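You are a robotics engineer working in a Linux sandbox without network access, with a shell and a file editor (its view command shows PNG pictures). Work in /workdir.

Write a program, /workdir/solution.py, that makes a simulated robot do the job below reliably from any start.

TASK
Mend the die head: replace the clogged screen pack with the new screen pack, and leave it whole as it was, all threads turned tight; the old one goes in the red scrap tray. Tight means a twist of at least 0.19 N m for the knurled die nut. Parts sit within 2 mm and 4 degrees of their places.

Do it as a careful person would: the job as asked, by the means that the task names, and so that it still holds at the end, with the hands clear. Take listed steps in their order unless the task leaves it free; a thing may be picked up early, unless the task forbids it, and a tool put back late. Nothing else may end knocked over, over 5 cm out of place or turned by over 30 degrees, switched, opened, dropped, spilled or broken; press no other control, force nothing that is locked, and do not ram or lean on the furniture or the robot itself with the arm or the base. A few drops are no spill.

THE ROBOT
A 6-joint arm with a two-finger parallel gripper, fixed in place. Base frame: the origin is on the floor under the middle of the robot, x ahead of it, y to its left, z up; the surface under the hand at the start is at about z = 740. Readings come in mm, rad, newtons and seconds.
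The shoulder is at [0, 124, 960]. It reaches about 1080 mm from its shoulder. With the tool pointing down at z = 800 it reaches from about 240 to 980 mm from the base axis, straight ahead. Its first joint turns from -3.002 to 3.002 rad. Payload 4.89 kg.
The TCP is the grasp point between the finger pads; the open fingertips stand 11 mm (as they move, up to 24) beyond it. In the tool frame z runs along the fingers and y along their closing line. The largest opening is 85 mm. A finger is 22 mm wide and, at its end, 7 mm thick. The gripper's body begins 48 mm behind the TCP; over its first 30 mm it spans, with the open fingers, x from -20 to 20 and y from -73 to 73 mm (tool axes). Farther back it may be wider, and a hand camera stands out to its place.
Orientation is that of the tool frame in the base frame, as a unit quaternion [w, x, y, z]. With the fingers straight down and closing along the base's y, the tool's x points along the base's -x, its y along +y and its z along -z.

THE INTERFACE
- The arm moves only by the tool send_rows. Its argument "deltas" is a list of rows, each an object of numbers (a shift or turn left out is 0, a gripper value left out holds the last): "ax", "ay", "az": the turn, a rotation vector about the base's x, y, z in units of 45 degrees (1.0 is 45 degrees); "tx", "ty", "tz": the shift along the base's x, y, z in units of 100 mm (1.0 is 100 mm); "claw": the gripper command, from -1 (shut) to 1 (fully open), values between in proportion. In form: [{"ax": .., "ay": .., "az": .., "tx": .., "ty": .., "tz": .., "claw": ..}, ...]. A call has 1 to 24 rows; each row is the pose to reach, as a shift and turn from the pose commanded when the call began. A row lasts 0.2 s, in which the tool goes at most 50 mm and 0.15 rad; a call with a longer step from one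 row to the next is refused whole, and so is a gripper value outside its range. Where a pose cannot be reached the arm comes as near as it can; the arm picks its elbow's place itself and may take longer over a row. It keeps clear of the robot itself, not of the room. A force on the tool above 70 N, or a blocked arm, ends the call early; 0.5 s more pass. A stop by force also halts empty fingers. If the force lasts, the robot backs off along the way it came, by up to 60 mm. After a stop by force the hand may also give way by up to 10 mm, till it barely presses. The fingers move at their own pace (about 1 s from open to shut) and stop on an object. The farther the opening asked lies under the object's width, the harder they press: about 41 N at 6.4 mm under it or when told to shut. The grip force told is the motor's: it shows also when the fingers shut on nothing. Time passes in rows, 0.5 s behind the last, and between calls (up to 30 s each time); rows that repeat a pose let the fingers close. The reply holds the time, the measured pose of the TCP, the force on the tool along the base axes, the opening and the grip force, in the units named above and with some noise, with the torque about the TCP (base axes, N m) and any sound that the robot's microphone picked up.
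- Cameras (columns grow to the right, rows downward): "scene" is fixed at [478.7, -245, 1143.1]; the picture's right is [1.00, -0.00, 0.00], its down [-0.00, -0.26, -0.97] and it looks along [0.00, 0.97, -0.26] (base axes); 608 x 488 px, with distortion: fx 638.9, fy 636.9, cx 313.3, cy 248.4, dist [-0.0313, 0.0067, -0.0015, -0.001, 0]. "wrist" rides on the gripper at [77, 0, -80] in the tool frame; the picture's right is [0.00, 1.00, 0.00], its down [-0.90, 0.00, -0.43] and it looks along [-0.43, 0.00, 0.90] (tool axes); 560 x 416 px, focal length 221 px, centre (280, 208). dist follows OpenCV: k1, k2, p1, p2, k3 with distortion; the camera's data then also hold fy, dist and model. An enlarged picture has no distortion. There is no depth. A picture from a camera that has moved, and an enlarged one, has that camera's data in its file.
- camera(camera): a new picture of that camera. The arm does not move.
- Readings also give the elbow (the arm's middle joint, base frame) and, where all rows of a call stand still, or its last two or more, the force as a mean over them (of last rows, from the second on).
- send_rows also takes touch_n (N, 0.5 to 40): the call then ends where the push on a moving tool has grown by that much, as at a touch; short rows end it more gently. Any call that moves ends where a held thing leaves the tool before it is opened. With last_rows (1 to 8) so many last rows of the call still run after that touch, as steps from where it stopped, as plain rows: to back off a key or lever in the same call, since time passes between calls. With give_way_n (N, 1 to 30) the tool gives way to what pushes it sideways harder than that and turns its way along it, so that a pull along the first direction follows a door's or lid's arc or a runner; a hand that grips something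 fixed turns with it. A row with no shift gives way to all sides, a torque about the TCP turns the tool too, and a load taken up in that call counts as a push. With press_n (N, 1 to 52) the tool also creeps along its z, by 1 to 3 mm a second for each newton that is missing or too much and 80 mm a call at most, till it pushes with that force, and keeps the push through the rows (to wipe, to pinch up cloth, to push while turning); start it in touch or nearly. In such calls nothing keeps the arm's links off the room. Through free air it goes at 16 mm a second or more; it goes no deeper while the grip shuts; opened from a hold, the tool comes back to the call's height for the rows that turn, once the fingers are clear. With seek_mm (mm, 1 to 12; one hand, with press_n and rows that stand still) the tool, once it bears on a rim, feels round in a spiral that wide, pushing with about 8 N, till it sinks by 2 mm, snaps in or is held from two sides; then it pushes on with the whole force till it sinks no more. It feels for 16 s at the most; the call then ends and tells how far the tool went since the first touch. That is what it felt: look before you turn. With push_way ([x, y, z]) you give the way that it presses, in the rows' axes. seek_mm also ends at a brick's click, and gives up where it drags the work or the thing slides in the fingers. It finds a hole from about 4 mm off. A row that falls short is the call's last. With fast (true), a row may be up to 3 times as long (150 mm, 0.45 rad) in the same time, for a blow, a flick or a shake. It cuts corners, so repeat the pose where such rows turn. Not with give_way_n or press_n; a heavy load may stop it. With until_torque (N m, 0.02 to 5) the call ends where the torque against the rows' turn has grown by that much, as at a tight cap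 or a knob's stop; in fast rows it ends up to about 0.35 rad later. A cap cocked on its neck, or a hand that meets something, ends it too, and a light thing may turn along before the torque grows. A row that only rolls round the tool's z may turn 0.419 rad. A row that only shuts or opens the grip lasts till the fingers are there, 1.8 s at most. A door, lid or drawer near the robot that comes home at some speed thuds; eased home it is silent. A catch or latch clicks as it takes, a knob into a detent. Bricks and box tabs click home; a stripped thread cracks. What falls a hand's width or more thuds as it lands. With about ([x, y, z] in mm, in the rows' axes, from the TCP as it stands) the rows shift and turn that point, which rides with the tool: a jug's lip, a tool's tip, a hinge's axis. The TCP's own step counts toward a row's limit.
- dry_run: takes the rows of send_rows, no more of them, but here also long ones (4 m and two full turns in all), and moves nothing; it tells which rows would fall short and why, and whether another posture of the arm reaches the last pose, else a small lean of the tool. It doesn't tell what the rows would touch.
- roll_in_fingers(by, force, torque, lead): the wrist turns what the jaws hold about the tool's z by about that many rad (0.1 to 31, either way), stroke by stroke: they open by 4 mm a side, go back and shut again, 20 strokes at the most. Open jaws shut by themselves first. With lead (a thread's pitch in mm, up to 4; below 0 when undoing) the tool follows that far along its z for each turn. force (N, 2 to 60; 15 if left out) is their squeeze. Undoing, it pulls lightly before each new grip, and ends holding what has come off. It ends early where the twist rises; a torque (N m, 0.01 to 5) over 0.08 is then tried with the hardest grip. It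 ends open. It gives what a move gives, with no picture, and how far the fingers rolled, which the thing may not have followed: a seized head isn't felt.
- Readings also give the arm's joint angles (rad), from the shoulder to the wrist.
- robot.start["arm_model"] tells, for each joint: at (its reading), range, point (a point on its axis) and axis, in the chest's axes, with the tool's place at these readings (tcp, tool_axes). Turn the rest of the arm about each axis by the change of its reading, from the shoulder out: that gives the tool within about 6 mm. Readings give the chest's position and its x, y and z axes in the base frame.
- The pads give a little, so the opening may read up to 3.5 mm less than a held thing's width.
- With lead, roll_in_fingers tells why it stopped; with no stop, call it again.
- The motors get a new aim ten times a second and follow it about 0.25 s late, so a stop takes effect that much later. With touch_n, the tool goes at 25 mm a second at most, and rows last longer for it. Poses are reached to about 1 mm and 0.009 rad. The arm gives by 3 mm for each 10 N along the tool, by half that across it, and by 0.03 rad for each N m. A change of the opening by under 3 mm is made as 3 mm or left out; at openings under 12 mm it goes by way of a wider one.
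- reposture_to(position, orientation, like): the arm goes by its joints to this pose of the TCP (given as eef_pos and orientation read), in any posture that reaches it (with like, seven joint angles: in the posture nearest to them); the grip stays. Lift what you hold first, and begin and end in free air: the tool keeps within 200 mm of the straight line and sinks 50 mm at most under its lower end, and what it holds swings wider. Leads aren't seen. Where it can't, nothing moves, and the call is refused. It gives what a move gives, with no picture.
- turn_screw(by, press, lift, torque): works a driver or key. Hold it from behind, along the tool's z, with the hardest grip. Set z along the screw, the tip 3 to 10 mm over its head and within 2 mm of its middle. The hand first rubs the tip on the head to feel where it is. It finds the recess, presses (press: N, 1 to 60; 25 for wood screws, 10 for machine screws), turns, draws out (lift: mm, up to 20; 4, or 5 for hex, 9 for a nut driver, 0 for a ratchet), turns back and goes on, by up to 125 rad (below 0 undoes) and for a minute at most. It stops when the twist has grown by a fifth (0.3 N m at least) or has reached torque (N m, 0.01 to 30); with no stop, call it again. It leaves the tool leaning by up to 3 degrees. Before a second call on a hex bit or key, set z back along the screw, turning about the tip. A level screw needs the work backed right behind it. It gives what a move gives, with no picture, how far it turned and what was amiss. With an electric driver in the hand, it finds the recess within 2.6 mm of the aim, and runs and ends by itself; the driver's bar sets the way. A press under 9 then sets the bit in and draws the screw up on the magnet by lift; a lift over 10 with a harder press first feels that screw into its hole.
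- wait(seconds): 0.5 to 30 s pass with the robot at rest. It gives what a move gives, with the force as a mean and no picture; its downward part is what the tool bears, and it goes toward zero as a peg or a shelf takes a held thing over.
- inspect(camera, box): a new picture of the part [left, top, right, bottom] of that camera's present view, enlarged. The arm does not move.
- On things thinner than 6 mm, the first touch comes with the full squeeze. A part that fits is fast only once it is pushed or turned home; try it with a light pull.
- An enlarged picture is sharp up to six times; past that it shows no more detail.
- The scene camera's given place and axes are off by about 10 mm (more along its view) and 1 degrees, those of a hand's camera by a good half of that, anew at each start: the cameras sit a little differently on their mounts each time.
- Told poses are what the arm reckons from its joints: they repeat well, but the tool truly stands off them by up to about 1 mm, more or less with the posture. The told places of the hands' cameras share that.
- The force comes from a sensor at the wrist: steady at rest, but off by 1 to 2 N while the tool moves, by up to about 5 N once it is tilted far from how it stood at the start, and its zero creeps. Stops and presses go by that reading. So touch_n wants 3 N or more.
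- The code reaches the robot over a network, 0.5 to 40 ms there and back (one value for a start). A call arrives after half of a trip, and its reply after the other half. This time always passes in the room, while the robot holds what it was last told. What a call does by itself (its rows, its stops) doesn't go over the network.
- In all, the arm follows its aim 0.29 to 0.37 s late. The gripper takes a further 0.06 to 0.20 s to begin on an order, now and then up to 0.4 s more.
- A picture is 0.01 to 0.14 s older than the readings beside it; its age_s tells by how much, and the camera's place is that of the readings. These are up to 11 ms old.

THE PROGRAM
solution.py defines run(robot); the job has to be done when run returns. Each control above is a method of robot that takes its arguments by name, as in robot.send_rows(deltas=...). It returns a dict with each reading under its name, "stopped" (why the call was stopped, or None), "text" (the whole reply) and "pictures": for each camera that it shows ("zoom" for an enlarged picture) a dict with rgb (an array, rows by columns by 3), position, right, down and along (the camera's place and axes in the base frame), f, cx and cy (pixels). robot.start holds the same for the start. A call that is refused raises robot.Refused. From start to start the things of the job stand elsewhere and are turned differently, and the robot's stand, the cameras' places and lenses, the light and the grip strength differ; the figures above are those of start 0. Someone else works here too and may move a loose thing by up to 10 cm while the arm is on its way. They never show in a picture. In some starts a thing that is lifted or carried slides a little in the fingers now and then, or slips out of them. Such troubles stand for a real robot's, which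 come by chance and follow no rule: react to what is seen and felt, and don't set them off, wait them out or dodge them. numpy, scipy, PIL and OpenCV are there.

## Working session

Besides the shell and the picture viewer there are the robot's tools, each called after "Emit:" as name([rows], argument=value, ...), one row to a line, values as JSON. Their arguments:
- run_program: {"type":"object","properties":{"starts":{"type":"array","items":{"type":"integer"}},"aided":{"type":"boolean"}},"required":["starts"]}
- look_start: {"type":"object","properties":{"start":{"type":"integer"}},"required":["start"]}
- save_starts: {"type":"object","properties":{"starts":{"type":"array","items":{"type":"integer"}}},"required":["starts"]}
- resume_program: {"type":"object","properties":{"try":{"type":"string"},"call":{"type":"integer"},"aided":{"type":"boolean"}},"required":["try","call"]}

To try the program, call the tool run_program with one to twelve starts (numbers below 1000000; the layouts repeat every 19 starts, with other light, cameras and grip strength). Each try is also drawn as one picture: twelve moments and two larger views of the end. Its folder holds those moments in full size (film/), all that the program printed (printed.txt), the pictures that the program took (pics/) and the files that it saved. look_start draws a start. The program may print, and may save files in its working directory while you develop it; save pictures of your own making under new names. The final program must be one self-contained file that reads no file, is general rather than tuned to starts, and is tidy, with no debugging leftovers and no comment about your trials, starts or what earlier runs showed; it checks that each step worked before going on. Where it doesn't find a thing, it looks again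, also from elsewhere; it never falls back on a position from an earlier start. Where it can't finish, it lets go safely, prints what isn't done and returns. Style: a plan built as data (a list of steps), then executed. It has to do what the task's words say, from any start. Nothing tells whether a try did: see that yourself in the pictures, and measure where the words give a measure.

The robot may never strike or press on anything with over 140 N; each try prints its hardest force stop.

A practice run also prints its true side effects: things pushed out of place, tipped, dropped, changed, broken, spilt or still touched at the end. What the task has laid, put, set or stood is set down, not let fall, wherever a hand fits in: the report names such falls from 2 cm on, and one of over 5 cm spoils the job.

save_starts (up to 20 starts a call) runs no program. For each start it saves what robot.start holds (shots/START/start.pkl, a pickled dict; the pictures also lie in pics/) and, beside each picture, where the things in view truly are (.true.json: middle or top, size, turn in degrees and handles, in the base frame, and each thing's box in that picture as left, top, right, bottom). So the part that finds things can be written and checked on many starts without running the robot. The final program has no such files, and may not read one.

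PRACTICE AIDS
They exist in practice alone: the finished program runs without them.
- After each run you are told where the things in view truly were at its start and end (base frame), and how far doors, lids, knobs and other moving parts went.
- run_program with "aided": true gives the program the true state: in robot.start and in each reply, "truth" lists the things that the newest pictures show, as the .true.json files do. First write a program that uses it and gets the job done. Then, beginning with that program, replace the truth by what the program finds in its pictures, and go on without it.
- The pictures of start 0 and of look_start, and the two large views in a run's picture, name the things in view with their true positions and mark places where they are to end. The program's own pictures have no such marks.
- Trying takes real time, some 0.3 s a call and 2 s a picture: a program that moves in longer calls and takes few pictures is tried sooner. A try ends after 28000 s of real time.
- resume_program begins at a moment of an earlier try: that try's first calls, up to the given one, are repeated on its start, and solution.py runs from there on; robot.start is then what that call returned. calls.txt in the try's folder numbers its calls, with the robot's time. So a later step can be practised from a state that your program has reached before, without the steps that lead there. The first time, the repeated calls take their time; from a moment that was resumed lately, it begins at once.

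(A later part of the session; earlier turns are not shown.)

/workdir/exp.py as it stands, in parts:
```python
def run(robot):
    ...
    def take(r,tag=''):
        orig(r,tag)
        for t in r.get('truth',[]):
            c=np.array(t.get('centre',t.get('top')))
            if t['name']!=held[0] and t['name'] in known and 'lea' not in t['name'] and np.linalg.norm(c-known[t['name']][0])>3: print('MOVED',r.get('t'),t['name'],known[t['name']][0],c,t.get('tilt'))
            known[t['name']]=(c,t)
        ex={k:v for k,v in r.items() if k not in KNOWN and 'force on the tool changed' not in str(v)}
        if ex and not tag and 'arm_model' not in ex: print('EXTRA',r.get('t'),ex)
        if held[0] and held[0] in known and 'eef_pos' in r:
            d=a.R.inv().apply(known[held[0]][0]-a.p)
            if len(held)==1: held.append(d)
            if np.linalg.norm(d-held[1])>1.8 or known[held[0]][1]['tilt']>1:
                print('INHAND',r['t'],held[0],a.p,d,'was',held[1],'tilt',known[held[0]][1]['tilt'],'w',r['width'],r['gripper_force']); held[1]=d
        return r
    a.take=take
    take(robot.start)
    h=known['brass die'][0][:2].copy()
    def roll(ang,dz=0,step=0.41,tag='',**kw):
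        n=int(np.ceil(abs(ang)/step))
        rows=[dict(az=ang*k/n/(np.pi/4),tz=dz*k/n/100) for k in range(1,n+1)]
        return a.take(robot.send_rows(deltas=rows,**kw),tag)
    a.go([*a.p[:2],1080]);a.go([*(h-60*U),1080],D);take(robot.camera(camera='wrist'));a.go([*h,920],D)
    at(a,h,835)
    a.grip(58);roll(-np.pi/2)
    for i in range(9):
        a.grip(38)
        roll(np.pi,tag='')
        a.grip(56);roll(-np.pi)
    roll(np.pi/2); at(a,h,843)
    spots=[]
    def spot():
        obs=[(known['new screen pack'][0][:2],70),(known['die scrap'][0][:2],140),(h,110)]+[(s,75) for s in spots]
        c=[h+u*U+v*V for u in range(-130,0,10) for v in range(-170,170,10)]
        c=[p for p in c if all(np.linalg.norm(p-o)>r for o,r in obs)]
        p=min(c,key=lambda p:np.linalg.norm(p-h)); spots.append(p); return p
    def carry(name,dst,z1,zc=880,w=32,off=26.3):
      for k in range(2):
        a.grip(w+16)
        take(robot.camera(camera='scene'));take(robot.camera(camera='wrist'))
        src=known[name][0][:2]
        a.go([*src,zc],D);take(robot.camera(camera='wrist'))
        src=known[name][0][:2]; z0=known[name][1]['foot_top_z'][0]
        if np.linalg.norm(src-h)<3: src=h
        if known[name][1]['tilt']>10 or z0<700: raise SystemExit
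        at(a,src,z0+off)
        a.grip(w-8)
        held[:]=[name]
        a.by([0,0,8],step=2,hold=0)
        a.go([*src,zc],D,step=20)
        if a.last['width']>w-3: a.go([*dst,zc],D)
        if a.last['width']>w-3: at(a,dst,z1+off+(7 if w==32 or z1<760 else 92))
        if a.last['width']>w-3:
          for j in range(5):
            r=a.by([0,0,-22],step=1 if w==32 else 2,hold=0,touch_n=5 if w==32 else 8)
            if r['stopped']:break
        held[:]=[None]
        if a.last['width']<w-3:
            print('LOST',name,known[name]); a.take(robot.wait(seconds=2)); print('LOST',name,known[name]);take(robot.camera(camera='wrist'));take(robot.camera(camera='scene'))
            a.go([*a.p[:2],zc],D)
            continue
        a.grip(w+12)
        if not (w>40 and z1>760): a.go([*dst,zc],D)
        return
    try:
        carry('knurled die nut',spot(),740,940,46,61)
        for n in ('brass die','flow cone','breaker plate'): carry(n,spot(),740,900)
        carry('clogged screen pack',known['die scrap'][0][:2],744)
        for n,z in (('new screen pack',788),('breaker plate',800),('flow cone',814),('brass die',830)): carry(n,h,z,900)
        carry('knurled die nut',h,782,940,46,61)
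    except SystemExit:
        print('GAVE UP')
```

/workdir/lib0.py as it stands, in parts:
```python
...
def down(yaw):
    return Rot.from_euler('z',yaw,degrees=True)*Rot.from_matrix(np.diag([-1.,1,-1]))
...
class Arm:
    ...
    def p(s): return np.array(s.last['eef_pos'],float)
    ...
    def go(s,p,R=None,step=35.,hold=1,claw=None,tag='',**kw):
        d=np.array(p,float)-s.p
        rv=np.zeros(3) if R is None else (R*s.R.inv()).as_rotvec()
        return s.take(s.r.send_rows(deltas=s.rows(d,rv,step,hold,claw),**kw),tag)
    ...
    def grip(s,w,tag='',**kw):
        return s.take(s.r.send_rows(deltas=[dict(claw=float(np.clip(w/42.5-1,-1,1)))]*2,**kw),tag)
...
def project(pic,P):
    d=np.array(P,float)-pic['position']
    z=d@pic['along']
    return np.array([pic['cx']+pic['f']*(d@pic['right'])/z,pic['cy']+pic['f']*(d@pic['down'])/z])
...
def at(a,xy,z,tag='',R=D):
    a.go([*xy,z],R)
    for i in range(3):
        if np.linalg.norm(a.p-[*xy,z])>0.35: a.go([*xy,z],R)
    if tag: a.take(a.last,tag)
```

Emit:
run_program(starts=[1,2,3,4,5,6,7,8], aided=true)

```text
start 1: the program ran to its end; ended at 330 s after 242 calls; force stops 1, the hardest at 70 N; side effects: none; picture: runs/012_start1/film.png
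truly, at the start (base frame, mm): new screen pack middle [621.0, 477.0, 748.0], turned 150.0 degrees; brass die middle [549.0, 667.0, 848.0], turned -45.0 degrees; knurled die nut middle [549.0, 667.0, 811.0], turned -45.0 degrees; die scrap top [384.0, 770.0, 744.0], turned -45.0 degrees
truly, at the end (base frame, mm): brass die middle [550.0, 667.0, 848.0], turned -45.0 degrees; knurled die nut middle [549.0, 667.0, 819.0], turned 120.0 degrees; clogged screen pack middle [384.0, 770.0, 752.0], turned -45.0 degrees; die scrap top [384.0, 770.0, 744.0], turned -45.0 degrees; die head leaflet middle [691.0, 768.0, 873.0], turned -48.0 degrees; red scrap tray middle [384.0, 770.0, 755.0], turned -45.0 degrees; empty spool middle [823.0, 1013.0, 791.0], turned 135.0 degrees

start 2: the program crashed; ended at 157 s after 99 calls; force stops 0; side effects: none; picture: runs/012_start2/film.png
truly, at the start (base frame, mm): new screen pack middle [688.0, 587.0, 748.0], turned -77.0 degrees; brass die middle [620.0, 667.0, 848.0], turned -45.0 degrees; knurled die nut middle [620.0, 667.0, 811.0], turned -45.0 degrees; die scrap top [473.0, 733.0, 744.0], turned -31.0 degrees
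truly, at the end (base frame, mm): new screen pack middle [688.0, 587.0, 748.0], turned -77.0 degrees; breaker plate middle [620.0, 667.0, 810.0], turned -45.0 degrees; flow cone middle [691.0, 511.0, 750.0], turned -45.0 degrees; brass die middle [621.0, 554.0, 758.0], turned -45.0 degrees; knurled die nut middle [549.0, 582.0, 777.0], turned 140.0 degrees; clogged screen pack middle [620.0, 667.0, 796.0], turned -45.0 degrees; die scrap top [473.0, 733.0, 744.0], turned -31.0 degrees; die head leaflet middle [769.0, 757.0, 873.0], turned -46.0 degrees; red scrap tray middle [473.0, 733.0, 755.0], turned -31.0 degrees
Traceback (most recent call last):
  File "solution.py", line 126, in run
    for n in ('brass die','flow cone','breaker plate'): carry(n,spot(),740,900)
                                                                ~~~~^^
  File "solution.py", line 95, in spot
    p=min(c,key=lambda p:np.linalg.norm(p-h)); spots.append(p); return p
ValueError: min() iterable argument is empty

start 3: the program ran to its end; ended at 329 s after 237 calls; force stops 0; side effects: none; picture: runs/012_start3/film.png
truly, at the start (base frame, mm): new screen pack middle [553.0, 706.0, 748.0], turned 125.0 degrees; brass die middle [655.0, 632.0, 848.0], turned -45.0 degrees; knurled die nut middle [655.0, 632.0, 811.0], turned -45.0 degrees
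truly, at the end (base frame, mm): brass die middle [654.0, 632.0, 848.0], turned -45.0 degrees; knurled die nut middle [655.0, 632.0, 819.0], turned 138.0 degrees; clogged screen pack middle [467.0, 769.0, 752.0], turned -45.0 degrees; die scrap top [468.0, 769.0, 744.0], turned -59.0 degrees; die head leaflet middle [794.0, 761.0, 873.0], turned -42.0 degrees; red scrap tray middle [468.0, 769.0, 755.0], turned -59.0 degrees

start 4: the program ran to its end; ended at 320 s after 230 calls; force stops 0; side effects: none; picture: runs/012_start4/film.png
truly, at the start (base frame, mm): new screen pack middle [728.0, 494.0, 748.0], turned 27.0 degrees; brass die middle [690.0, 596.0, 848.0], turned -45.0 degrees; knurled die nut middle [690.0, 596.0, 811.0], turned -45.0 degrees; die scrap top [549.0, 685.0, 744.0], turned -74.0 degrees
truly, at the end (base frame, mm): brass die middle [691.0, 597.0, 848.0], turned -53.0 degrees; knurled die nut middle [690.0, 596.0, 819.0], turned 142.0 degrees; clogged screen pack middle [550.0, 686.0, 752.0], turned -45.0 degrees; die scrap top [549.0, 685.0, 744.0], turned -74.0 degrees; die head leaflet middle [843.0, 708.0, 873.0], turned -47.0 degrees; red scrap tray middle [549.0, 685.0, 755.0], turned -74.0 degrees

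start 5: the program ran to its end; ended at 329 s after 239 calls; force stops 0; side effects: none; picture: runs/012_start5/film.png
truly, at the start (base frame, mm): new screen pack middle [518.0, 652.0, 748.0], turned 0.0 degrees; brass die middle [620.0, 596.0, 848.0], turned -45.0 degrees; knurled die nut middle [620.0, 596.0, 811.0], turned -45.0 degrees; die scrap top [452.0, 742.0, 744.0], turned -43.0 degrees
truly, at the end (base frame, mm): brass die middle [620.0, 597.0, 848.0], turned -44.0 degrees; knurled die nut middle [620.0, 596.0, 819.0], turned 120.0 degrees; clogged screen pack middle [452.0, 743.0, 752.0], turned -45.0 degrees; die scrap top [452.0, 742.0, 744.0], turned -43.0 degrees; die head leaflet middle [766.0, 705.0, 873.0], turned -48.0 degrees; red scrap tray middle [452.0, 742.0, 755.0], turned -43.0 degrees

start 6: the program crashed; ended at 160 s after 106 calls; force stops 0; side effects: none; picture: runs/012_start6/film.png
truly, at the start (base frame, mm): new screen pack middle [591.0, 489.0, 748.0], turned 60.0 degrees; brass die middle [620.0, 596.0, 848.0], turned -45.0 degrees; knurled die nut middle [620.0, 596.0, 811.0], turned -45.0 degrees; die scrap top [468.0, 651.0, 744.0], turned -29.0 degrees
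truly, at the end (base frame, mm): new screen pack middle [591.0, 489.0, 748.0], turned 60.0 degrees; breaker plate middle [620.0, 596.0, 810.0], turned -45.0 degrees; flow cone middle [648.0, 441.0, 750.0], turned -45.0 degrees; brass die middle [522.0, 512.0, 758.0], turned -45.0 degrees; knurled die nut middle [691.0, 511.0, 777.0], turned 138.0 degrees; clogged screen pack middle [620.0, 596.0, 796.0], turned -45.0 degrees; die scrap top [468.0, 651.0, 744.0], turned -29.0 degrees; die head leaflet middle [758.0, 703.0, 873.0], turned -42.0 degrees; red scrap tray middle [468.0, 651.0, 755.0], turned -29.0 degrees
Traceback (most recent call last):
  File "solution.py", line 126, in run
    for n in ('brass die','flow cone','breaker plate'): carry(n,spot(),740,900)
                                                                ~~~~^^
  File "solution.py", line 95, in spot
    p=min(c,key=lambda p:np.linalg.norm(p-h)); spots.append(p); return p
ValueError: min() iterable argument is empty

start 7: the program ran to its end; ended at 335 s after 233 calls; force stops 0; side effects: none; picture: runs/012_start7/film.png
truly, at the start (base frame, mm): new screen pack middle [712.0, 484.0, 748.0], turned 1.0 degrees; brass die middle [690.0, 596.0, 848.0], turned -45.0 degrees; knurled die nut middle [690.0, 596.0, 811.0], turned -45.0 degrees; die scrap top [552.0, 694.0, 744.0], turned -58.0 degrees
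truly, at the end (base frame, mm): brass die middle [691.0, 596.0, 848.0], turned -45.0 degrees; knurled die nut middle [690.0, 596.0, 819.0], turned 120.0 degrees; clogged screen pack middle [553.0, 695.0, 752.0], turned -50.0 degrees; die scrap top [552.0, 694.0, 744.0], turned -58.0 degrees; die head leaflet middle [821.0, 697.0, 873.0], turned -49.0 degrees; red scrap tray middle [552.0, 694.0, 755.0], turned -58.0 degrees

start 8: the program ran to its end; ended at 321 s after 236 calls; force stops 0; side effects: none; picture: runs/012_start8/film.png
truly, at the start (base frame, mm): new screen pack middle [649.0, 565.0, 748.0], turned -84.0 degrees; brass die middle [549.0, 667.0, 848.0], turned -45.0 degrees; knurled die nut middle [549.0, 667.0, 811.0], turned -45.0 degrees; die scrap top [392.0, 804.0, 744.0], turned -31.0 degrees
truly, at the end (base frame, mm): brass die middle [549.0, 668.0, 848.0], turned -45.0 degrees; knurled die nut middle [549.0, 667.0, 819.0], turned 142.0 degrees; clogged screen pack middle [392.0, 805.0, 752.0], turned -38.0 degrees; die scrap top [392.0, 804.0, 744.0], turned -31.0 degrees; die head leaflet middle [713.0, 772.0, 873.0], turned -43.0 degrees; red scrap tray middle [392.0, 804.0, 755.0], turned -31.0 degrees; empty spool middle [823.0, 1013.0, 791.0], turned 135.0 degrees
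```

```bash
cd /workdir; for d in runs/012_*; do echo == $d; cut -c1-230 $d/log.txt | head -20; done
```

```text
== runs/012_start1
EXTRA None {'taken': ''}
EXTRA None {'taken': ''}
EXTRA None {'taken': ''}
EXTRA None {'taken': ''}
EXTRA None {'taken': ''}
EXTRA None {'taken': ''}
EXTRA None {'taken': ''}
EXTRA None {'taken': ''}
EXTRA None {'taken': ''}
EXTRA None {'taken': ''}
EXTRA None {'taken': ''}
EXTRA None {'taken': ''}
EXTRA None {'taken': ''}
EXTRA None {'taken': ''}
EXTRA None {'taken': ''}
EXTRA None {'taken': ''}
MOVED 192.4 yellow sensor plug [  81. 1043.  746.] [  50. 1012.  746.] 90
MOVED 192.4 white sensor plug [ 124. 1086.  746.] [ 155. 1118.  746.] 90
MOVED 193.8 yellow sensor plug [  50. 1012.  746.] [  81. 1043.  746.] 90
MOVED 193.8 white sensor plug [ 155. 1118.  746.] [ 124. 1086.  746.] 90
== runs/012_start2
EXTRA None {'taken': ''}
EXTRA None {'taken': ''}
EXTRA None {'taken': ''}
EXTRA None {'taken': ''}
EXTRA None {'taken': ''}
EXTRA None {'taken': ''}
EXTRA None {'taken': ''}
EXTRA None {'taken': ''}
EXTRA None {'taken': ''}
EXTRA None {'taken': ''}
== runs/012_start3
EXTRA None {'taken': ''}
EXTRA None {'taken': ''}
EXTRA None {'taken': ''}
EXTRA None {'taken': ''}
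EXTRA None {'taken': ''}
EXTRA None {'taken': ''}
EXTRA None {'taken': ''}
EXTRA None {'taken': ''}
EXTRA None {'taken': ''}
EXTRA None {'taken': ''}
EXTRA None {'taken': ''}
EXTRA None {'taken': ''}
EXTRA None {'taken': ''}
EXTRA None {'taken': ''}
EXTRA None {'taken': ''}
EXTRA None {'taken': ''}
MOVED 201.6 yellow sensor plug [ 187. 1008.  746.] [156. 977. 746.] 90
MOVED 201.6 white sensor plug [ 230. 1051.  746.] [ 261. 1082.  746.] 90
MOVED 203.0 yellow sensor plug [156. 977. 746.] [ 187. 1008.  746.] 90
MOVED 203.0 white sensor plug [ 261. 1082.  746.] [ 230. 1051.  746.] 90
== runs/012_start4
EXTRA None {'taken': ''}
EXTRA None {'taken': ''}
EXTRA None {'taken': ''}
EXTRA None {'taken': ''}
EXTRA None {'taken': ''}
EXTRA None {'taken': ''}
EXTRA None {'taken': ''}
EXTRA None {'taken': ''}
EXTRA None {'taken': ''}
EXTRA None {'taken': ''}
EXTRA None {'taken': ''}
EXTRA None {'taken': ''}
EXTRA None {'taken': ''}
EXTRA None {'taken': ''}
EXTRA None {'taken': ''}
EXTRA None {'taken': ''}
MOVED 185.9 yellow sensor plug [223. 973. 746.] [191. 942. 746.] 90
MOVED 185.9 white sensor plug [ 266. 1016.  746.] [ 297. 1047.  746.] 90
MOVED 187.0 yellow sensor plug [191. 942. 746.] [223. 973. 746.] 90
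MOVED 187.0 white sensor plug [ 297. 1047.  746.] [ 266. 1016.  746.] 90
== runs/012_start5
EXTRA None {'taken': ''}
EXTRA None {'taken': ''}
EXTRA None {'taken': ''}
EXTRA None {'taken': ''}
EXTRA None {'taken': ''}
EXTRA None {'taken': ''}
EXTRA None {'taken': ''}
EXTRA None {'taken': ''}
EXTRA None {'taken': ''}
EXTRA None {'taken': ''}
EXTRA None {'taken': ''}
EXTRA None {'taken': ''}
EXTRA None {'taken': ''}
EXTRA None {'taken': ''}
EXTRA None {'taken': ''}
EXTRA None {'taken': ''}
MOVED 198.6 white sensor plug [ 195. 1016.  746.] [ 226. 1047.  746.] 90
MOVED 198.6 yellow sensor plug [152. 973. 746.] [121. 942. 746.] 90
MOVED 200.0 white sensor plug [ 226. 1047.  746.] [ 195. 1016.  746.] 90
MOVED 200.0 yellow sensor plug [121. 942. 746.] [152. 973. 746.] 90
== runs/012_start6
EXTRA None {'taken': ''}
EXTRA None {'taken': ''}
EXTRA None {'taken': ''}
EXTRA None {'taken': ''}
EXTRA None {'taken': ''}
EXTRA None {'taken': ''}
EXTRA None {'taken': ''}
EXTRA None {'taken': ''}
EXTRA None {'taken': ''}
EXTRA None {'taken': ''}
== runs/012_start7
EXTRA None {'taken': ''}
EXTRA None {'taken': ''}
EXTRA None {'taken': ''}
EXTRA None {'taken': ''}
EXTRA None {'taken': ''}
EXTRA None {'taken': ''}
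EXTRA None {'taken': ''}
EXTRA None {'taken': ''}
EXTRA None {'taken': ''}
EXTRA None {'taken': ''}
EXTRA None {'taken': ''}
EXTRA None {'taken': ''}
EXTRA None {'taken': ''}
EXTRA None {'taken': ''}
EXTRA None {'taken': ''}
EXTRA None {'taken': ''}
MOVED 202.7 white sensor plug [ 266. 1016.  746.] [ 297. 1047.  746.] 90
MOVED 202.7 yellow sensor plug [223. 973. 746.] [191. 942. 746.] 90
MOVED 203.8 white sensor plug [ 297. 1047.  746.] [ 266. 1016.  746.] 90
MOVED 203.8 yellow sensor plug [191. 942. 746.] [223. 973. 746.] 90
== runs/012_start8
EXTRA None {'taken': ''}
EXTRA None {'taken': ''}
EXTRA None {'taken': ''}
EXTRA None {'taken': ''}
EXTRA None {'taken': ''}
EXTRA None {'taken': ''}
EXTRA None {'taken': ''}
EXTRA None {'taken': ''}
EXTRA None {'taken': ''}
EXTRA None {'taken': ''}
EXTRA None {'taken': ''}
EXTRA None {'taken': ''}
EXTRA None {'taken': ''}
EXTRA None {'taken': ''}
EXTRA None {'taken': ''}
EXTRA None {'taken': ''}
EXTRA None {'taken': ''}
EXTRA None {'taken': ''}
EXTRA None {'taken': ''}
INHAND 214.0 new screen pack [548.5 666.6 899.9] [ 0.15  0.63 17.9 ] was [ 0.61  1.   17.7 ] tilt 3 w 31.7 31.5
```

```bash
cd /workdir; for d in runs/012_*; do echo == $d; grep -v -E "taken|sensor" $d/log.txt | cut -c1-260 | head -12; done
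```

```text
== runs/012_start1
EXTRA 253.6 {'stops so far': '1, the hardest at 70 N', 'stopped in row 5': 'the force on the tool passed its limit at 70 N (the readings are from after the stop); the commanded pose is now the measured one'}
EXTRA 254.6 {'stops so far': '1, the hardest at 70 N'}
EXTRA 255.6 {'stops so far': '1, the hardest at 70 N'}
EXTRA 256.6 {'stops so far': '1, the hardest at 70 N'}
EXTRA 258.6 {'stops so far': '1, the hardest at 70 N'}
EXTRA 260.1 {'stops so far': '1, the hardest at 70 N'}
EXTRA 262.3 {'stops so far': '1, the hardest at 70 N'}
EXTRA 263.9 {'stops so far': '1, the hardest at 70 N'}
EXTRA 265.1 {'stops so far': '1, the hardest at 70 N'}
EXTRA 266.1 {'stops so far': '1, the hardest at 70 N'}
EXTRA 267.1 {'stops so far': '1, the hardest at 70 N'}
EXTRA 270.1 {'stops so far': '1, the hardest at 70 N'}
== runs/012_start2
== runs/012_start3
== runs/012_start4
MOVED 218.7 new screen pack [690. 596. 799.] [691. 597. 796.] 0
MOVED 272.6 knurled die nut [604. 528. 777.] [599. 532. 777.] 0
MOVED 274.9 brass die [662. 469. 758.] [659. 472. 758.] 0
== runs/012_start5
== runs/012_start6
== runs/012_start7
== runs/012_start8
INHAND 214.0 new screen pack [548.5 666.6 899.9] [ 0.15  0.63 17.9 ] was [ 0.61  1.   17.7 ] tilt 3 w 31.7 31.5
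INHAND 215.4 new screen pack [549.3 667.6 821.1] [-0.18  0.57 18.1 ] was [ 0.15  0.63 17.9 ] tilt 2 w 31.7 31.3
INHAND 216.4 new screen pack [549.2 666.6 821.5] [-0.06  0.42 18.5 ] was [-0.18  0.57 18.1 ] tilt 3 w 31.7 32.4
INHAND 217.4 new screen pack [549.  666.7 821.3] [ 0.49  0.75 18.31] was [-0.06  0.42 18.5 ] tilt 2 w 31.7 31.8
```

```bash
cd /workdir; python3 - <<'E'
s=open('exp.py').read()
s=s.replace("if ex and not tag and 'arm_model' not in ex:","if ex and not tag and 'arm_model' not in ex and 'eef_pos' in r:")
s=s.replace("and 'lea' not in t['name']","and 'lea' not in t['name'] and 'sensor' not in t['name']")
s=s.replace("""    a.go([*a.p[:2],1080]);a.go([*(h-60*U),1080],D);take(robot.camera(camera='wrist'));a.go([*h,920],D)
""","""    data=[]
    w0=robot.start['pictures']['wrist']; R0=a.R; p0=a.p
    def snap(tag,P=None,half=0):
        if P is None: r=robot.camera(camera='wrist'); pic=r['pictures']['wrist']
        else:
            Q=a.R*R0.inv()
            c=dict(w0,position=a.p+Q.apply(w0['position']-p0),**{k:Q.apply(w0[k]) for k in('right','down','along')})
            u,v=project(c,P); s=half*221/((np.array(P)-c['position'])@c['along'])
            r=robot.inspect(camera='wrist',box=[int(max(0,u-s*1.346)),int(max(0,v-s)),int(min(560,u+s*1.346)),int(min(416,v+s))]); pic=r['pictures']['zoom']
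        take(r)
        data.append(dict(tag=tag,pic=pic,p=a.p,q=a.last['orientation'],truth={k:v[1] for k,v in known.items()},P=P))
        pickle.dump(data,open('data.pkl','wb'))
    a.go([*a.p[:2],1080]);a.go([*(h-60*U+100*V),1060],D,hold=3);snap('over1')
    for yaw,z,fw in ((0,970,25),(75,960,25),(-75,960,25),(0,905,0)):
        R=down(45+yaw)
        a.go(np.array([*h,z])-R.apply([fw,0,0]),R,hold=3); snap('cal',[*h,790],62)
    a.go([*(h-65*U),950],D,hold=3);snap('over2')
    a.go([*h,920],D)
    at(a,h,835); snap('nutin',[*h,825],45)
""")
s=s.replace("""        obs=[(known['new screen pack'][0][:2],70),(known['die scrap'][0][:2],140),(h,110)]+[(s,75) for s in spots]
        c=[h+u*U+v*V for u in range(-130,0,10) for v in range(-170,170,10)]
        c=[p for p in c if all(np.linalg.norm(p-o)>r for o,r in obs)]
""","""        first=not spots
        obs=[(known['new screen pack'][0][:2],60 if first else 50,105 if first else 72),(known['die scrap'][0][:2],100,130),(h,100,115)]+[(s,60 if k==0 else 50,105 if k==0 else 72) for k,s in enumerate(spots)]
        c=[h+u*U+v*V for u in range(-165,10,5) for v in range(-200,200,5)]
        c=[p for p in c if all(abs((p-o)@U)>ru or abs((p-o)@V)>rv for o,ru,rv in obs) and not(first and abs((p-h)@V)<110)]
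""")
s=s.replace("        take(robot.camera(camera='scene'));take(robot.camera(camera='wrist'))\n","        if name not in known: take(robot.camera(camera='scene'))\n")
s=s.replace("a.go([*src,zc],D);take(robot.camera(camera='wrist'))\n","a.go([*src,zc],D,hold=3);snap('pre '+name,known[name][0],50)\n")
s=s.replace("        a.go([*src,zc],D,step=20)\n","        a.go([*src,zc],D,step=20)\n")
s=s.replace("""        if a.last['width']>w-3:
          for j""","""        if a.last['width']>w-3:
          snap('held '+name,a.p-[0,0,16],30 if w==32 else 50)
          for j""")
s=s.replace("a.grip(w+16)","a.grip(w+14)")
s=s.replace("        for n,z in (('new screen pack'","        a.go([*(h-65*U),950],D,hold=3);snap('over3')\n        for n,z in (('new screen pack'")
open('exp.py','w').write(s)
E
cat lib0.py exp.py > solution.py
```

```text
(no output)
```

Emit:
run_program(starts=[1009,1010,1011,1012,1013,1014,1015,1016,1017,1018,1019,1020], aided=true)

```text
start 1009: the program ran to its end; ended at 337 s after 234 calls; force stops 0; side effects: none; picture: runs/013_start1009/film.png
truly, at the start (base frame, mm): new screen pack middle [688.0, 587.0, 748.0], turned -77.0 degrees; brass die middle [620.0, 667.0, 848.0], turned -45.0 degrees; knurled die nut middle [620.0, 667.0, 811.0], turned -45.0 degrees; die scrap top [473.0, 733.0, 744.0], turned -31.0 degrees
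truly, at the end (base frame, mm): new screen pack middle [620.0, 667.0, 796.0], turned -77.0 degrees; breaker plate middle [620.0, 667.0, 809.0], turned -45.0 degrees; flow cone middle [620.0, 667.0, 824.0], turned -46.0 degrees; brass die middle [620.0, 666.0, 848.0], turned -45.0 degrees; knurled die nut middle [620.0, 667.0, 819.0], turned 142.0 degrees; clogged screen pack middle [473.0, 733.0, 752.0], turned -46.0 degrees; die scrap top [473.0, 733.0, 744.0], turned -31.0 degrees; die head leaflet middle [769.0, 757.0, 873.0], turned -46.0 degrees; red scrap tray middle [473.0, 733.0, 755.0], turned -31.0 degrees

start 1010: the program ran to its end; ended at 345 s after 242 calls; force stops 0; side effects: none; picture: runs/013_start1010/film.png
truly, at the start (base frame, mm): new screen pack middle [553.0, 706.0, 748.0], turned 125.0 degrees; brass die middle [655.0, 632.0, 848.0], turned -45.0 degrees; knurled die nut middle [655.0, 632.0, 811.0], turned -45.0 degrees; die scrap top [468.0, 769.0, 744.0], turned -59.0 degrees
truly, at the end (base frame, mm): new screen pack middle [655.0, 632.0, 796.0], turned 124.0 degrees; breaker plate middle [655.0, 632.0, 809.0], turned -45.0 degrees; flow cone middle [655.0, 632.0, 824.0], turned -46.0 degrees; brass die middle [655.0, 631.0, 848.0], turned -45.0 degrees; knurled die nut middle [655.0, 632.0, 819.0], turned 138.0 degrees; clogged screen pack middle [468.0, 769.0, 752.0], turned -45.0 degrees; die scrap top [468.0, 769.0, 744.0], turned -59.0 degrees; die head leaflet middle [794.0, 761.0, 873.0], turned -42.0 degrees; red scrap tray middle [468.0, 769.0, 755.0], turned -59.0 degrees

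start 1011: the program ran to its end; ended at 353 s after 251 calls; force stops 0; side effects: none; picture: runs/013_start1011/film.png
truly, at the start (base frame, mm): new screen pack middle [728.0, 494.0, 748.0], turned 27.0 degrees; brass die middle [690.0, 596.0, 848.0], turned -45.0 degrees; knurled die nut middle [690.0, 596.0, 811.0], turned -45.0 degrees; die scrap top [549.0, 685.0, 744.0], turned -74.0 degrees; red scrap tray middle [549.0, 685.0, 755.0], turned -74.0 degrees
truly, at the end (base frame, mm): new screen pack middle [690.0, 596.0, 796.0], turned 28.0 degrees; breaker plate middle [691.0, 596.0, 809.0], turned -45.0 degrees; flow cone middle [691.0, 597.0, 824.0], turned -45.0 degrees; brass die middle [691.0, 597.0, 848.0], turned -44.0 degrees; knurled die nut middle [690.0, 596.0, 819.0], turned 141.0 degrees; clogged screen pack middle [550.0, 684.0, 752.0], turned -44.0 degrees; die scrap top [549.0, 685.0, 744.0], turned -74.0 degrees; die head leaflet middle [843.0, 708.0, 873.0], turned -47.0 degrees; red scrap tray middle [549.0, 685.0, 755.0], turned -74.0 degrees

start 1012: the program ran to its end; ended at 389 s after 258 calls; force stops 0; side effects: none; picture: runs/013_start1012/film.png
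truly, at the start (base frame, mm): new screen pack middle [518.0, 652.0, 748.0], turned 0.0 degrees; brass die middle [620.0, 596.0, 848.0], turned -45.0 degrees; knurled die nut middle [620.0, 596.0, 811.0], turned -45.0 degrees; die scrap top [452.0, 742.0, 744.0], turned -43.0 degrees
truly, at the end (base frame, mm): new screen pack middle [620.0, 596.0, 796.0], turned 0.0 degrees; breaker plate middle [620.0, 597.0, 810.0], turned -41.0 degrees; flow cone middle [620.0, 597.0, 824.0], turned -44.0 degrees; brass die middle [620.0, 597.0, 848.0], turned -44.0 degrees; knurled die nut middle [620.0, 596.0, 819.0], turned 119.0 degrees; clogged screen pack middle [452.0, 743.0, 752.0], turned -45.0 degrees; die scrap top [452.0, 742.0, 744.0], turned -43.0 degrees; die head leaflet middle [766.0, 705.0, 873.0], turned -48.0 degrees; red scrap tray middle [452.0, 742.0, 755.0], turned -43.0 degrees; empty spool middle [894.0, 942.0, 791.0], turned 135.0 degrees

start 1013: the program ran to its end; ended at 360 s after 237 calls; force stops 0; side effects: none; picture: runs/013_start1013/film.png
truly, at the start (base frame, mm): new screen pack middle [591.0, 489.0, 748.0], turned 60.0 degrees; brass die middle [620.0, 597.0, 848.0], turned -45.0 degrees; knurled die nut middle [620.0, 597.0, 811.0], turned -45.0 degrees; die scrap top [467.0, 651.0, 744.0], turned -29.0 degrees; red scrap tray middle [467.0, 651.0, 755.0], turned -29.0 degrees
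truly, at the end (base frame, mm): new screen pack middle [620.0, 597.0, 796.0], turned 60.0 degrees; breaker plate middle [620.0, 597.0, 810.0], turned -44.0 degrees; flow cone middle [620.0, 597.0, 824.0], turned -45.0 degrees; brass die middle [620.0, 597.0, 848.0], turned -45.0 degrees; knurled die nut middle [620.0, 597.0, 819.0], turned 120.0 degrees; clogged screen pack middle [467.0, 650.0, 752.0], turned -45.0 degrees; die scrap top [467.0, 651.0, 744.0], turned -29.0 degrees; die head leaflet middle [758.0, 704.0, 873.0], turned -42.0 degrees; red scrap tray middle [467.0, 651.0, 755.0], turned -29.0 degrees

start 1014: the program ran to its end; ended at 369 s after 260 calls; force stops 0; side effects: none; picture: runs/013_start1014/film.png
truly, at the start (base frame, mm): new screen pack middle [712.0, 484.0, 748.0], turned 1.0 degrees; brass die middle [690.0, 596.0, 848.0], turned -45.0 degrees; knurled die nut middle [690.0, 596.0, 811.0], turned -45.0 degrees; die scrap top [552.0, 694.0, 744.0], turned -58.0 degrees
truly, at the end (base frame, mm): new screen pack middle [690.0, 597.0, 796.0], turned 1.0 degrees; breaker plate middle [689.0, 596.0, 810.0], turned -46.0 degrees; flow cone middle [689.0, 596.0, 824.0], turned -27.0 degrees; brass die middle [690.0, 596.0, 848.0], turned -48.0 degrees; knurled die nut middle [690.0, 596.0, 819.0], turned 120.0 degrees; clogged screen pack middle [553.0, 695.0, 752.0], turned -45.0 degrees; die scrap top [552.0, 694.0, 744.0], turned -58.0 degrees; die head leaflet middle [821.0, 697.0, 873.0], turned -49.0 degrees; red scrap tray middle [552.0, 694.0, 755.0], turned -58.0 degrees

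start 1015: the program ran to its end; ended at 392 s after 263 calls; force stops 0; side effects: none; picture: runs/013_start1015/film.png
truly, at the start (base frame, mm): new screen pack middle [649.0, 565.0, 748.0], turned -84.0 degrees; brass die middle [549.0, 667.0, 848.0], turned -45.0 degrees; knurled die nut middle [549.0, 667.0, 811.0], turned -45.0 degrees; die scrap top [391.0, 804.0, 744.0], turned -31.0 degrees; red scrap tray middle [391.0, 804.0, 755.0], turned -31.0 degrees
truly, at the end (base frame, mm): new screen pack middle [549.0, 667.0, 796.0], turned -84.0 degrees; breaker plate middle [549.0, 667.0, 810.0], turned -45.0 degrees; flow cone middle [549.0, 667.0, 824.0], turned -48.0 degrees; brass die middle [549.0, 667.0, 848.0], turned -43.0 degrees; knurled die nut middle [549.0, 667.0, 819.0], turned 120.0 degrees; clogged screen pack middle [391.0, 804.0, 752.0], turned -45.0 degrees; die scrap top [391.0, 804.0, 744.0], turned -31.0 degrees; die head leaflet middle [712.0, 773.0, 873.0], turned -43.0 degrees; red scrap tray middle [391.0, 804.0, 755.0], turned -31.0 degrees

start 1016: the program ran to its end; ended at 348 s after 237 calls; force stops 0; side effects: none; picture: runs/013_start1016/film.png
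truly, at the start (base frame, mm): new screen pack middle [626.0, 455.0, 748.0], turned -31.0 degrees; brass die middle [584.0, 561.0, 848.0], turned -45.0 degrees; knurled die nut middle [584.0, 561.0, 811.0], turned -45.0 degrees
truly, at the end (base frame, mm): new screen pack middle [584.0, 561.0, 796.0], turned -32.0 degrees; breaker plate middle [584.0, 561.0, 810.0], turned -45.0 degrees; flow cone middle [584.0, 561.0, 824.0], turned -45.0 degrees; brass die middle [584.0, 561.0, 848.0], turned -45.0 degrees; knurled die nut middle [584.0, 561.0, 819.0], turned 120.0 degrees; clogged screen pack middle [410.0, 705.0, 752.0], turned -45.0 degrees; die head leaflet middle [742.0, 653.0, 873.0], turned -46.0 degrees; red scrap tray middle [409.0, 705.0, 755.0], turned -34.0 degrees; empty spool middle [858.0, 907.0, 791.0], turned 135.0 degrees

start 1017: the program ran to its end; ended at 358 s after 232 calls; force stops 0; side effects: none; picture: runs/013_start1017/film.png
truly, at the start (base frame, mm): new screen pack middle [673.0, 524.0, 748.0], turned -156.0 degrees; brass die middle [549.0, 667.0, 848.0], turned -45.0 degrees; knurled die nut middle [549.0, 667.0, 811.0], turned -45.0 degrees; die scrap top [386.0, 781.0, 744.0], turned -21.0 degrees
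truly, at the end (base frame, mm): new screen pack middle [549.0, 667.0, 796.0], turned -155.0 degrees; breaker plate middle [549.0, 667.0, 810.0], turned -45.0 degrees; flow cone middle [550.0, 667.0, 824.0], turned -45.0 degrees; brass die middle [549.0, 667.0, 848.0], turned -45.0 degrees; knurled die nut middle [549.0, 667.0, 819.0], turned 134.0 degrees; clogged screen pack middle [387.0, 781.0, 752.0], turned -45.0 degrees; die scrap top [386.0, 781.0, 744.0], turned -21.0 degrees; die head leaflet middle [701.0, 781.0, 873.0], turned -42.0 degrees; red scrap tray middle [386.0, 781.0, 755.0], turned -21.0 degrees; empty spool middle [823.0, 1013.0, 791.0], turned 135.0 degrees

start 1018: the program ran to its end; ended at 162 s after 103 calls; force stops 0; side effects: none; picture: runs/013_start1018/film.png
truly, at the start (base frame, mm): new screen pack middle [747.0, 564.0, 748.0], turned 80.0 degrees; brass die middle [655.0, 632.0, 848.0], turned -45.0 degrees; knurled die nut middle [655.0, 632.0, 811.0], turned -45.0 degrees; die scrap top [445.0, 740.0, 744.0], turned -59.0 degrees
truly, at the end (base frame, mm): new screen pack middle [747.0, 564.0, 748.0], turned 80.0 degrees; breaker plate middle [655.0, 632.0, 809.0], turned -45.0 degrees; flow cone middle [655.0, 632.0, 824.0], turned -45.0 degrees; brass die middle [597.0, 596.0, 752.0], turned -19.0 degrees; knurled die nut middle [709.0, 515.0, 777.0], turned 142.0 degrees; clogged screen pack middle [655.0, 632.0, 796.0], turned -45.0 degrees; die scrap top [445.0, 740.0, 744.0], turned -59.0 degrees; die head leaflet middle [786.0, 739.0, 873.0], turned -46.0 degrees; red scrap tray middle [445.0, 740.0, 755.0], turned -59.0 degrees

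start 1019: the program ran to its end; ended at 349 s after 244 calls; force stops 0; side effects: none; picture: runs/013_start1019/film.png
truly, at the start (base frame, mm): new screen pack middle [609.0, 648.0, 748.0], turned 46.0 degrees; brass die middle [690.0, 596.0, 848.0], turned -45.0 degrees; knurled die nut middle [690.0, 596.0, 811.0], turned -45.0 degrees; die scrap top [550.0, 715.0, 744.0], turned -45.0 degrees
truly, at the end (base frame, mm): new screen pack middle [690.0, 596.0, 796.0], turned 45.0 degrees; breaker plate middle [690.0, 596.0, 810.0], turned -45.0 degrees; flow cone middle [690.0, 596.0, 824.0], turned -45.0 degrees; brass die middle [690.0, 597.0, 848.0], turned -46.0 degrees; knurled die nut middle [690.0, 596.0, 819.0], turned 134.0 degrees; clogged screen pack middle [549.0, 717.0, 752.0], turned -44.0 degrees; die scrap top [547.0, 717.0, 744.0], turned -44.0 degrees; die head leaflet middle [832.0, 711.0, 873.0], turned -47.0 degrees; red scrap tray middle [547.0, 717.0, 755.0], turned -44.0 degrees

start 1020: the program ran to its end; ended at 358 s after 243 calls; force stops 0; side effects: none; picture: runs/013_start1020/film.png
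truly, at the start (base frame, mm): new screen pack middle [790.0, 423.0, 748.0], turned 82.0 degrees; brass die middle [655.0, 561.0, 848.0], turned -45.0 degrees; knurled die nut middle [655.0, 561.0, 811.0], turned -45.0 degrees; die scrap top [501.0, 613.0, 744.0], turned -24.0 degrees
truly, at the end (base frame, mm): new screen pack middle [655.0, 561.0, 796.0], turned 83.0 degrees; breaker plate middle [655.0, 561.0, 810.0], turned -46.0 degrees; flow cone middle [655.0, 561.0, 824.0], turned -45.0 degrees; brass die middle [655.0, 562.0, 848.0], turned -45.0 degrees; knurled die nut middle [655.0, 561.0, 819.0], turned 120.0 degrees; clogged screen pack middle [502.0, 614.0, 752.0], turned -45.0 degrees; die scrap top [501.0, 613.0, 744.0], turned -24.0 degrees; red scrap tray middle [501.0, 613.0, 755.0], turned -24.0 degrees; die head leaflet middle [823.0, 669.0, 873.0], turned -46.0 degrees
```

```bash
cd /workdir; for d in runs/013_*; do echo == $d; grep -v -E "stops so far" $d/log.txt | cut -c1-260 | head -10; done
```

```text
== runs/013_start1009
EXTRA 6.3 {'out of reach, approached as far as the arm can': 'row 5 (row 5: joint 3 at its end (1 is at the shoulder); short by 22.0 mm and 0.0 rad)'}
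MOVED 220.6 knurled die nut [656. 533. 777.] [614. 556. 777.] 0
MOVED 289.7 knurled die nut [614. 556. 777.] [619. 554. 777.] 0
== runs/013_start1010
EXTRA 6.3 {'out of reach, approached as far as the arm can': 'row 5 (row 5: joint 3 at its end (1 is at the shoulder); short by 11.0 mm and 0.0 rad)'}
== runs/013_start1011
EXTRA 6.2 {'out of reach, approached as far as the arm can': 'row 5 (row 5: joint 3 at its end (1 is at the shoulder); short by 7.0 mm and 0.0 rad)'}
MOVED 229.2 knurled die nut [694. 437. 777.] [765. 383. 777.] 0
== runs/013_start1012
MOVED 23.9 empty spool [ 823. 1012.  963.] [894. 942. 791.] 90
INHAND 129.3 knurled die nut [705.3 510.8 940. ] [ 0.1   0.42 27.  ] was [-0.04 -0.54 24.2 ] tilt 1 w 45.1 25.1
INHAND 250.0 new screen pack [517.7 652.  900.1] [-0.33 -0.16 15.1 ] was [-0.35 -0.01 17.1 ] tilt 1 w 31.5 24.5
MOVED 266.8 breaker plate [659. 465. 749.] [608. 406. 749.] 0
INHAND 275.5 breaker plate [658.8 465.  900.4] [ 78.29  -6.16 151.05] was [78.2  -5.79 25.65] tilt 0 w 23.5 0.1
LOST breaker plate (array([608., 406., 749.]), {'name': 'breaker plate', 'centre': [608.0, 406.0, 749.0], 'size': [32.0, 32.0, 19.0], 'yaw': -42.0, 'tilt': 0, 'foot_top_z': [740.0, 759.0]})
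LOST breaker plate (array([608., 406., 749.]), {'name': 'breaker plate', 'centre': [608.0, 406.0, 749.0], 'size': [32.0, 32.0, 19.0], 'yaw': -42.0, 'tilt': 0, 'foot_top_z': [740.0, 759.0]})
== runs/013_start1013
== runs/013_start1014
EXTRA 282.1 {'stopped in row 6': 'the held thing left the tool; the commanded pose is now the measured one'}
INHAND 282.1 flow cone [662.6 463.3 866.2] [  2.66  -0.03 116.19] was [ 0.44  0.12 16.4 ] tilt 0 w 22.4 0.0
LOST flow cone (array([661., 462., 750.]), {'name': 'flow cone', 'centre': [661.0, 462.0, 750.0], 'size': [32.0, 32.0, 21.0], 'yaw': -25.0, 'tilt': 0, 'foot_top_z': [740.0, 761.0]})
LOST flow cone (array([661., 462., 750.]), {'name': 'flow cone', 'centre': [661.0, 462.0, 750.0], 'size': [32.0, 32.0, 21.0], 'yaw': -25.0, 'tilt': 0, 'foot_top_z': [740.0, 761.0]})
== runs/013_start1015
MOVED 288.7 flow cone [428. 645. 750.] [417. 647. 750.] 0
EXTRA 299.6 {'stopped in row 4': 'the held thing left the tool; the commanded pose is now the measured one'}
INHAND 301.8 flow cone [428.1 644.7 899. ] [  6.83  11.86 148.98] was [ 6.79 10.98 24.33] tilt 0 w 24.4 0.0
LOST flow cone (array([415., 648., 750.]), {'name': 'flow cone', 'centre': [415.0, 648.0, 750.0], 'size': [32.0, 32.0, 21.0], 'yaw': -48.0, 'tilt': 0, 'foot_top_z': [740.0, 761.0]})
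LOST flow cone (array([415., 648., 750.]), {'name': 'flow cone', 'centre': [415.0, 648.0, 750.0], 'size': [32.0, 32.0, 21.0], 'yaw': -48.0, 'tilt': 0, 'foot_top_z': [740.0, 761.0]})
== runs/013_start1016
MOVED 25.2 empty spool [788. 977. 963.] [858. 907. 791.] 90
== runs/013_start1017
MOVED 25.7 empty spool [ 753. 1083.  963.] [ 823. 1013.  791.] 90
== runs/013_start1018
EXTRA 6.8 {'out of reach, approached as far as the arm can': 'row 5 (row 5: joint 3 at its end (1 is at the shoulder); short by 11.0 mm and 0.0 rad)'}
MOVED 24.5 empty spool [ 859. 1048.  963.] [929. 977. 791.] 90
EXTRA 155.3 {'heard': 'thud', 'stopped in row 5': 'the held thing left the tool; the commanded pose is now the measured one'}
INHAND 155.3 brass die [580.6 557.4 899.8] [-50.56 -30.31 141.92] was [ 0.3 -1.9  8.4] tilt 128 w 24.4 1.0
LOST brass die (array([638., 572., 758.]), {'name': 'brass die', 'centre': [638.0, 572.0, 758.0], 'size': [32.0, 32.0, 36.0], 'yaw': -73.0, 'tilt': 128, 'foot_top_z': [734.0, 781.0]})
MOVED 157.8 brass die [638. 572. 758.] [597. 596. 752.] 111
LOST brass die (array([597., 596., 752.]), {'name': 'brass die', 'centre': [597.0, 596.0, 752.0], 'size': [32.0, 32.0, 36.0], 'yaw': -19.0, 'tilt': 111, 'foot_top_z': [728.0, 776.0]})
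GAVE UP
== runs/013_start1019
EXTRA 7.5 {'out of reach, approached as far as the arm can': 'row 5 (row 5: joint 3 at its end (1 is at the shoulder); short by 7.0 mm and 0.0 rad)'}
MOVED 227.8 die scrap [550. 715. 744.] [547. 717. 744.] None
MOVED 227.8 red scrap tray [550. 715. 755.] [547. 717. 755.] 0
== runs/013_start1020
```

```bash
cd /workdir; cat > dat.py <<'E'
import pickle,glob,numpy as np,cv2
from scipy.spatial.transform import Rotation as Rot
np.set_printoptions(precision=2,suppress=True,linewidth=200)
def load(pat='runs/013_*'): return {d.split('start')[1]:pickle.load(open(d+'/data.pkl','rb')) for d in sorted(glob.glob(pat))}
def sheet(ims,cols,w=None,out='m.png'):
    if w: ims=[cv2.resize(i,(w,int(i.shape[0]*w/i.shape[1])),interpolation=cv2.INTER_AREA) for i in ims]
    ims=[np.dstack([i]*3) if i.ndim==2 else i for i in ims]
    W=max(i.shape[1] for i in ims);H=max(i.shape[0] for i in ims)
    M=np.zeros((H*((len(ims)+cols-1)//cols),W*cols,3),np.uint8)
    for k,i in enumerate(ims): M[k//cols*H:k//cols*H+i.shape[0],k%cols*W:k%cols*W+i.shape[1]]=i
    cv2.imwrite(out,M[...,::-1])
def rot(q): return Rot.from_quat([*q[1:],q[0]])
E
python3 - <<'E'
from dat import *
D=load()
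print([(e['tag'],e['pic']['rgb'].shape[:2],round(e['pic']['f'])) for e in D['1009']])
for e in D['1009'][:12]:
    R=rot(e['q']);p=e['pic'];print(e['tag'],R.inv().apply(p['position']-e['p']),R.inv().apply(p['along'])*100,R.inv().apply(p['right'])*100)
sheet([e['pic']['rgb'] for k in('1009','1013','1017') for e in D[k] if e['tag'] in('over1','cal','over2')],6,320)
E
```

```text
[('over1', (416, 560), 221), ('cal', (416, 560), 909), ('cal', (416, 560), 827), ('cal', (416, 560), 827), ('cal', (416, 560), 701), ('over2', (416, 560), 221), ('nutin', (416, 560), 528), ('pre knurled die nut', (416, 560), 889), ('held knurled die nut', (416, 560), 496), ('pre brass die', (416, 560), 633), ('held brass die', (416, 560), 827), ('pre flow cone', (416, 560), 723), ('held flow cone', (416, 560), 829), ('pre breaker plate', (416, 560), 771), ('held breaker plate', (416, 560), 829), ('pre clogged screen pack', (416, 560), 752), ('held clogged screen pack', (416, 560), 827), ('over3', (416, 560), 221), ('pre new screen pack', (416, 560), 1009), ('held new screen pack', (416, 560), 827), ('pre breaker plate', (416, 560), 996), ('held breaker plate', (416, 560), 829), ('pre flow cone', (416, 560), 996), ('held flow cone', (416, 560), 827), ('pre brass die', (416, 560), 965), ('held brass die', (416, 560), 827), ('pre knurled die nut', (416, 560), 1047), ('held knurled die nut', (416, 560), 498)]
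over1 [ 77.44   0.47 -79.66] [-43.14  -0.1   90.22] [  0.05 100.     0.12]
cal [ 77.08   0.34 -79.6 ] [-43.17  -0.01  90.2 ] [ -0.02 100.     0.01]
cal [ 76.8    0.28 -79.63] [-43.09  -0.15  90.23] [ -0.16 100.     0.09]
cal [ 77.85  -0.03 -79.59] [-43.12   0.09  90.23] [ -0.11 100.    -0.15]
cal [ 77.22   0.46 -79.66] [-43.3   -0.1   90.14] [  0.   100.     0.11]
over2 [ 77.23   0.62 -79.66] [-43.17  -0.22  90.21] [ -0.01 100.     0.24]
nutin [ 77.23   0.55 -79.46] [-43.3    0.02  90.15] [ -0.09 100.    -0.07]
pre knurled die nut [ 77.47   0.74 -79.47] [-43.28  -0.2   90.15] [ -0.2  100.     0.13]
held knurled die nut [ 76.98   0.56 -79.27] [-43.23  -0.13  90.17] [-0.18 99.99  0.05]
pre brass die [ 77.1    0.55 -79.32] [-43.22   0.02  90.18] [  0.01 100.    -0.02]
held brass die [ 77.05   0.45 -79.73] [-43.19   0.08  90.19] [-0.02 99.99 -0.1 ]
pre flow cone [ 77.16   0.04 -79.52] [-43.22   0.07  90.18] [  0.04 100.    -0.05]
```

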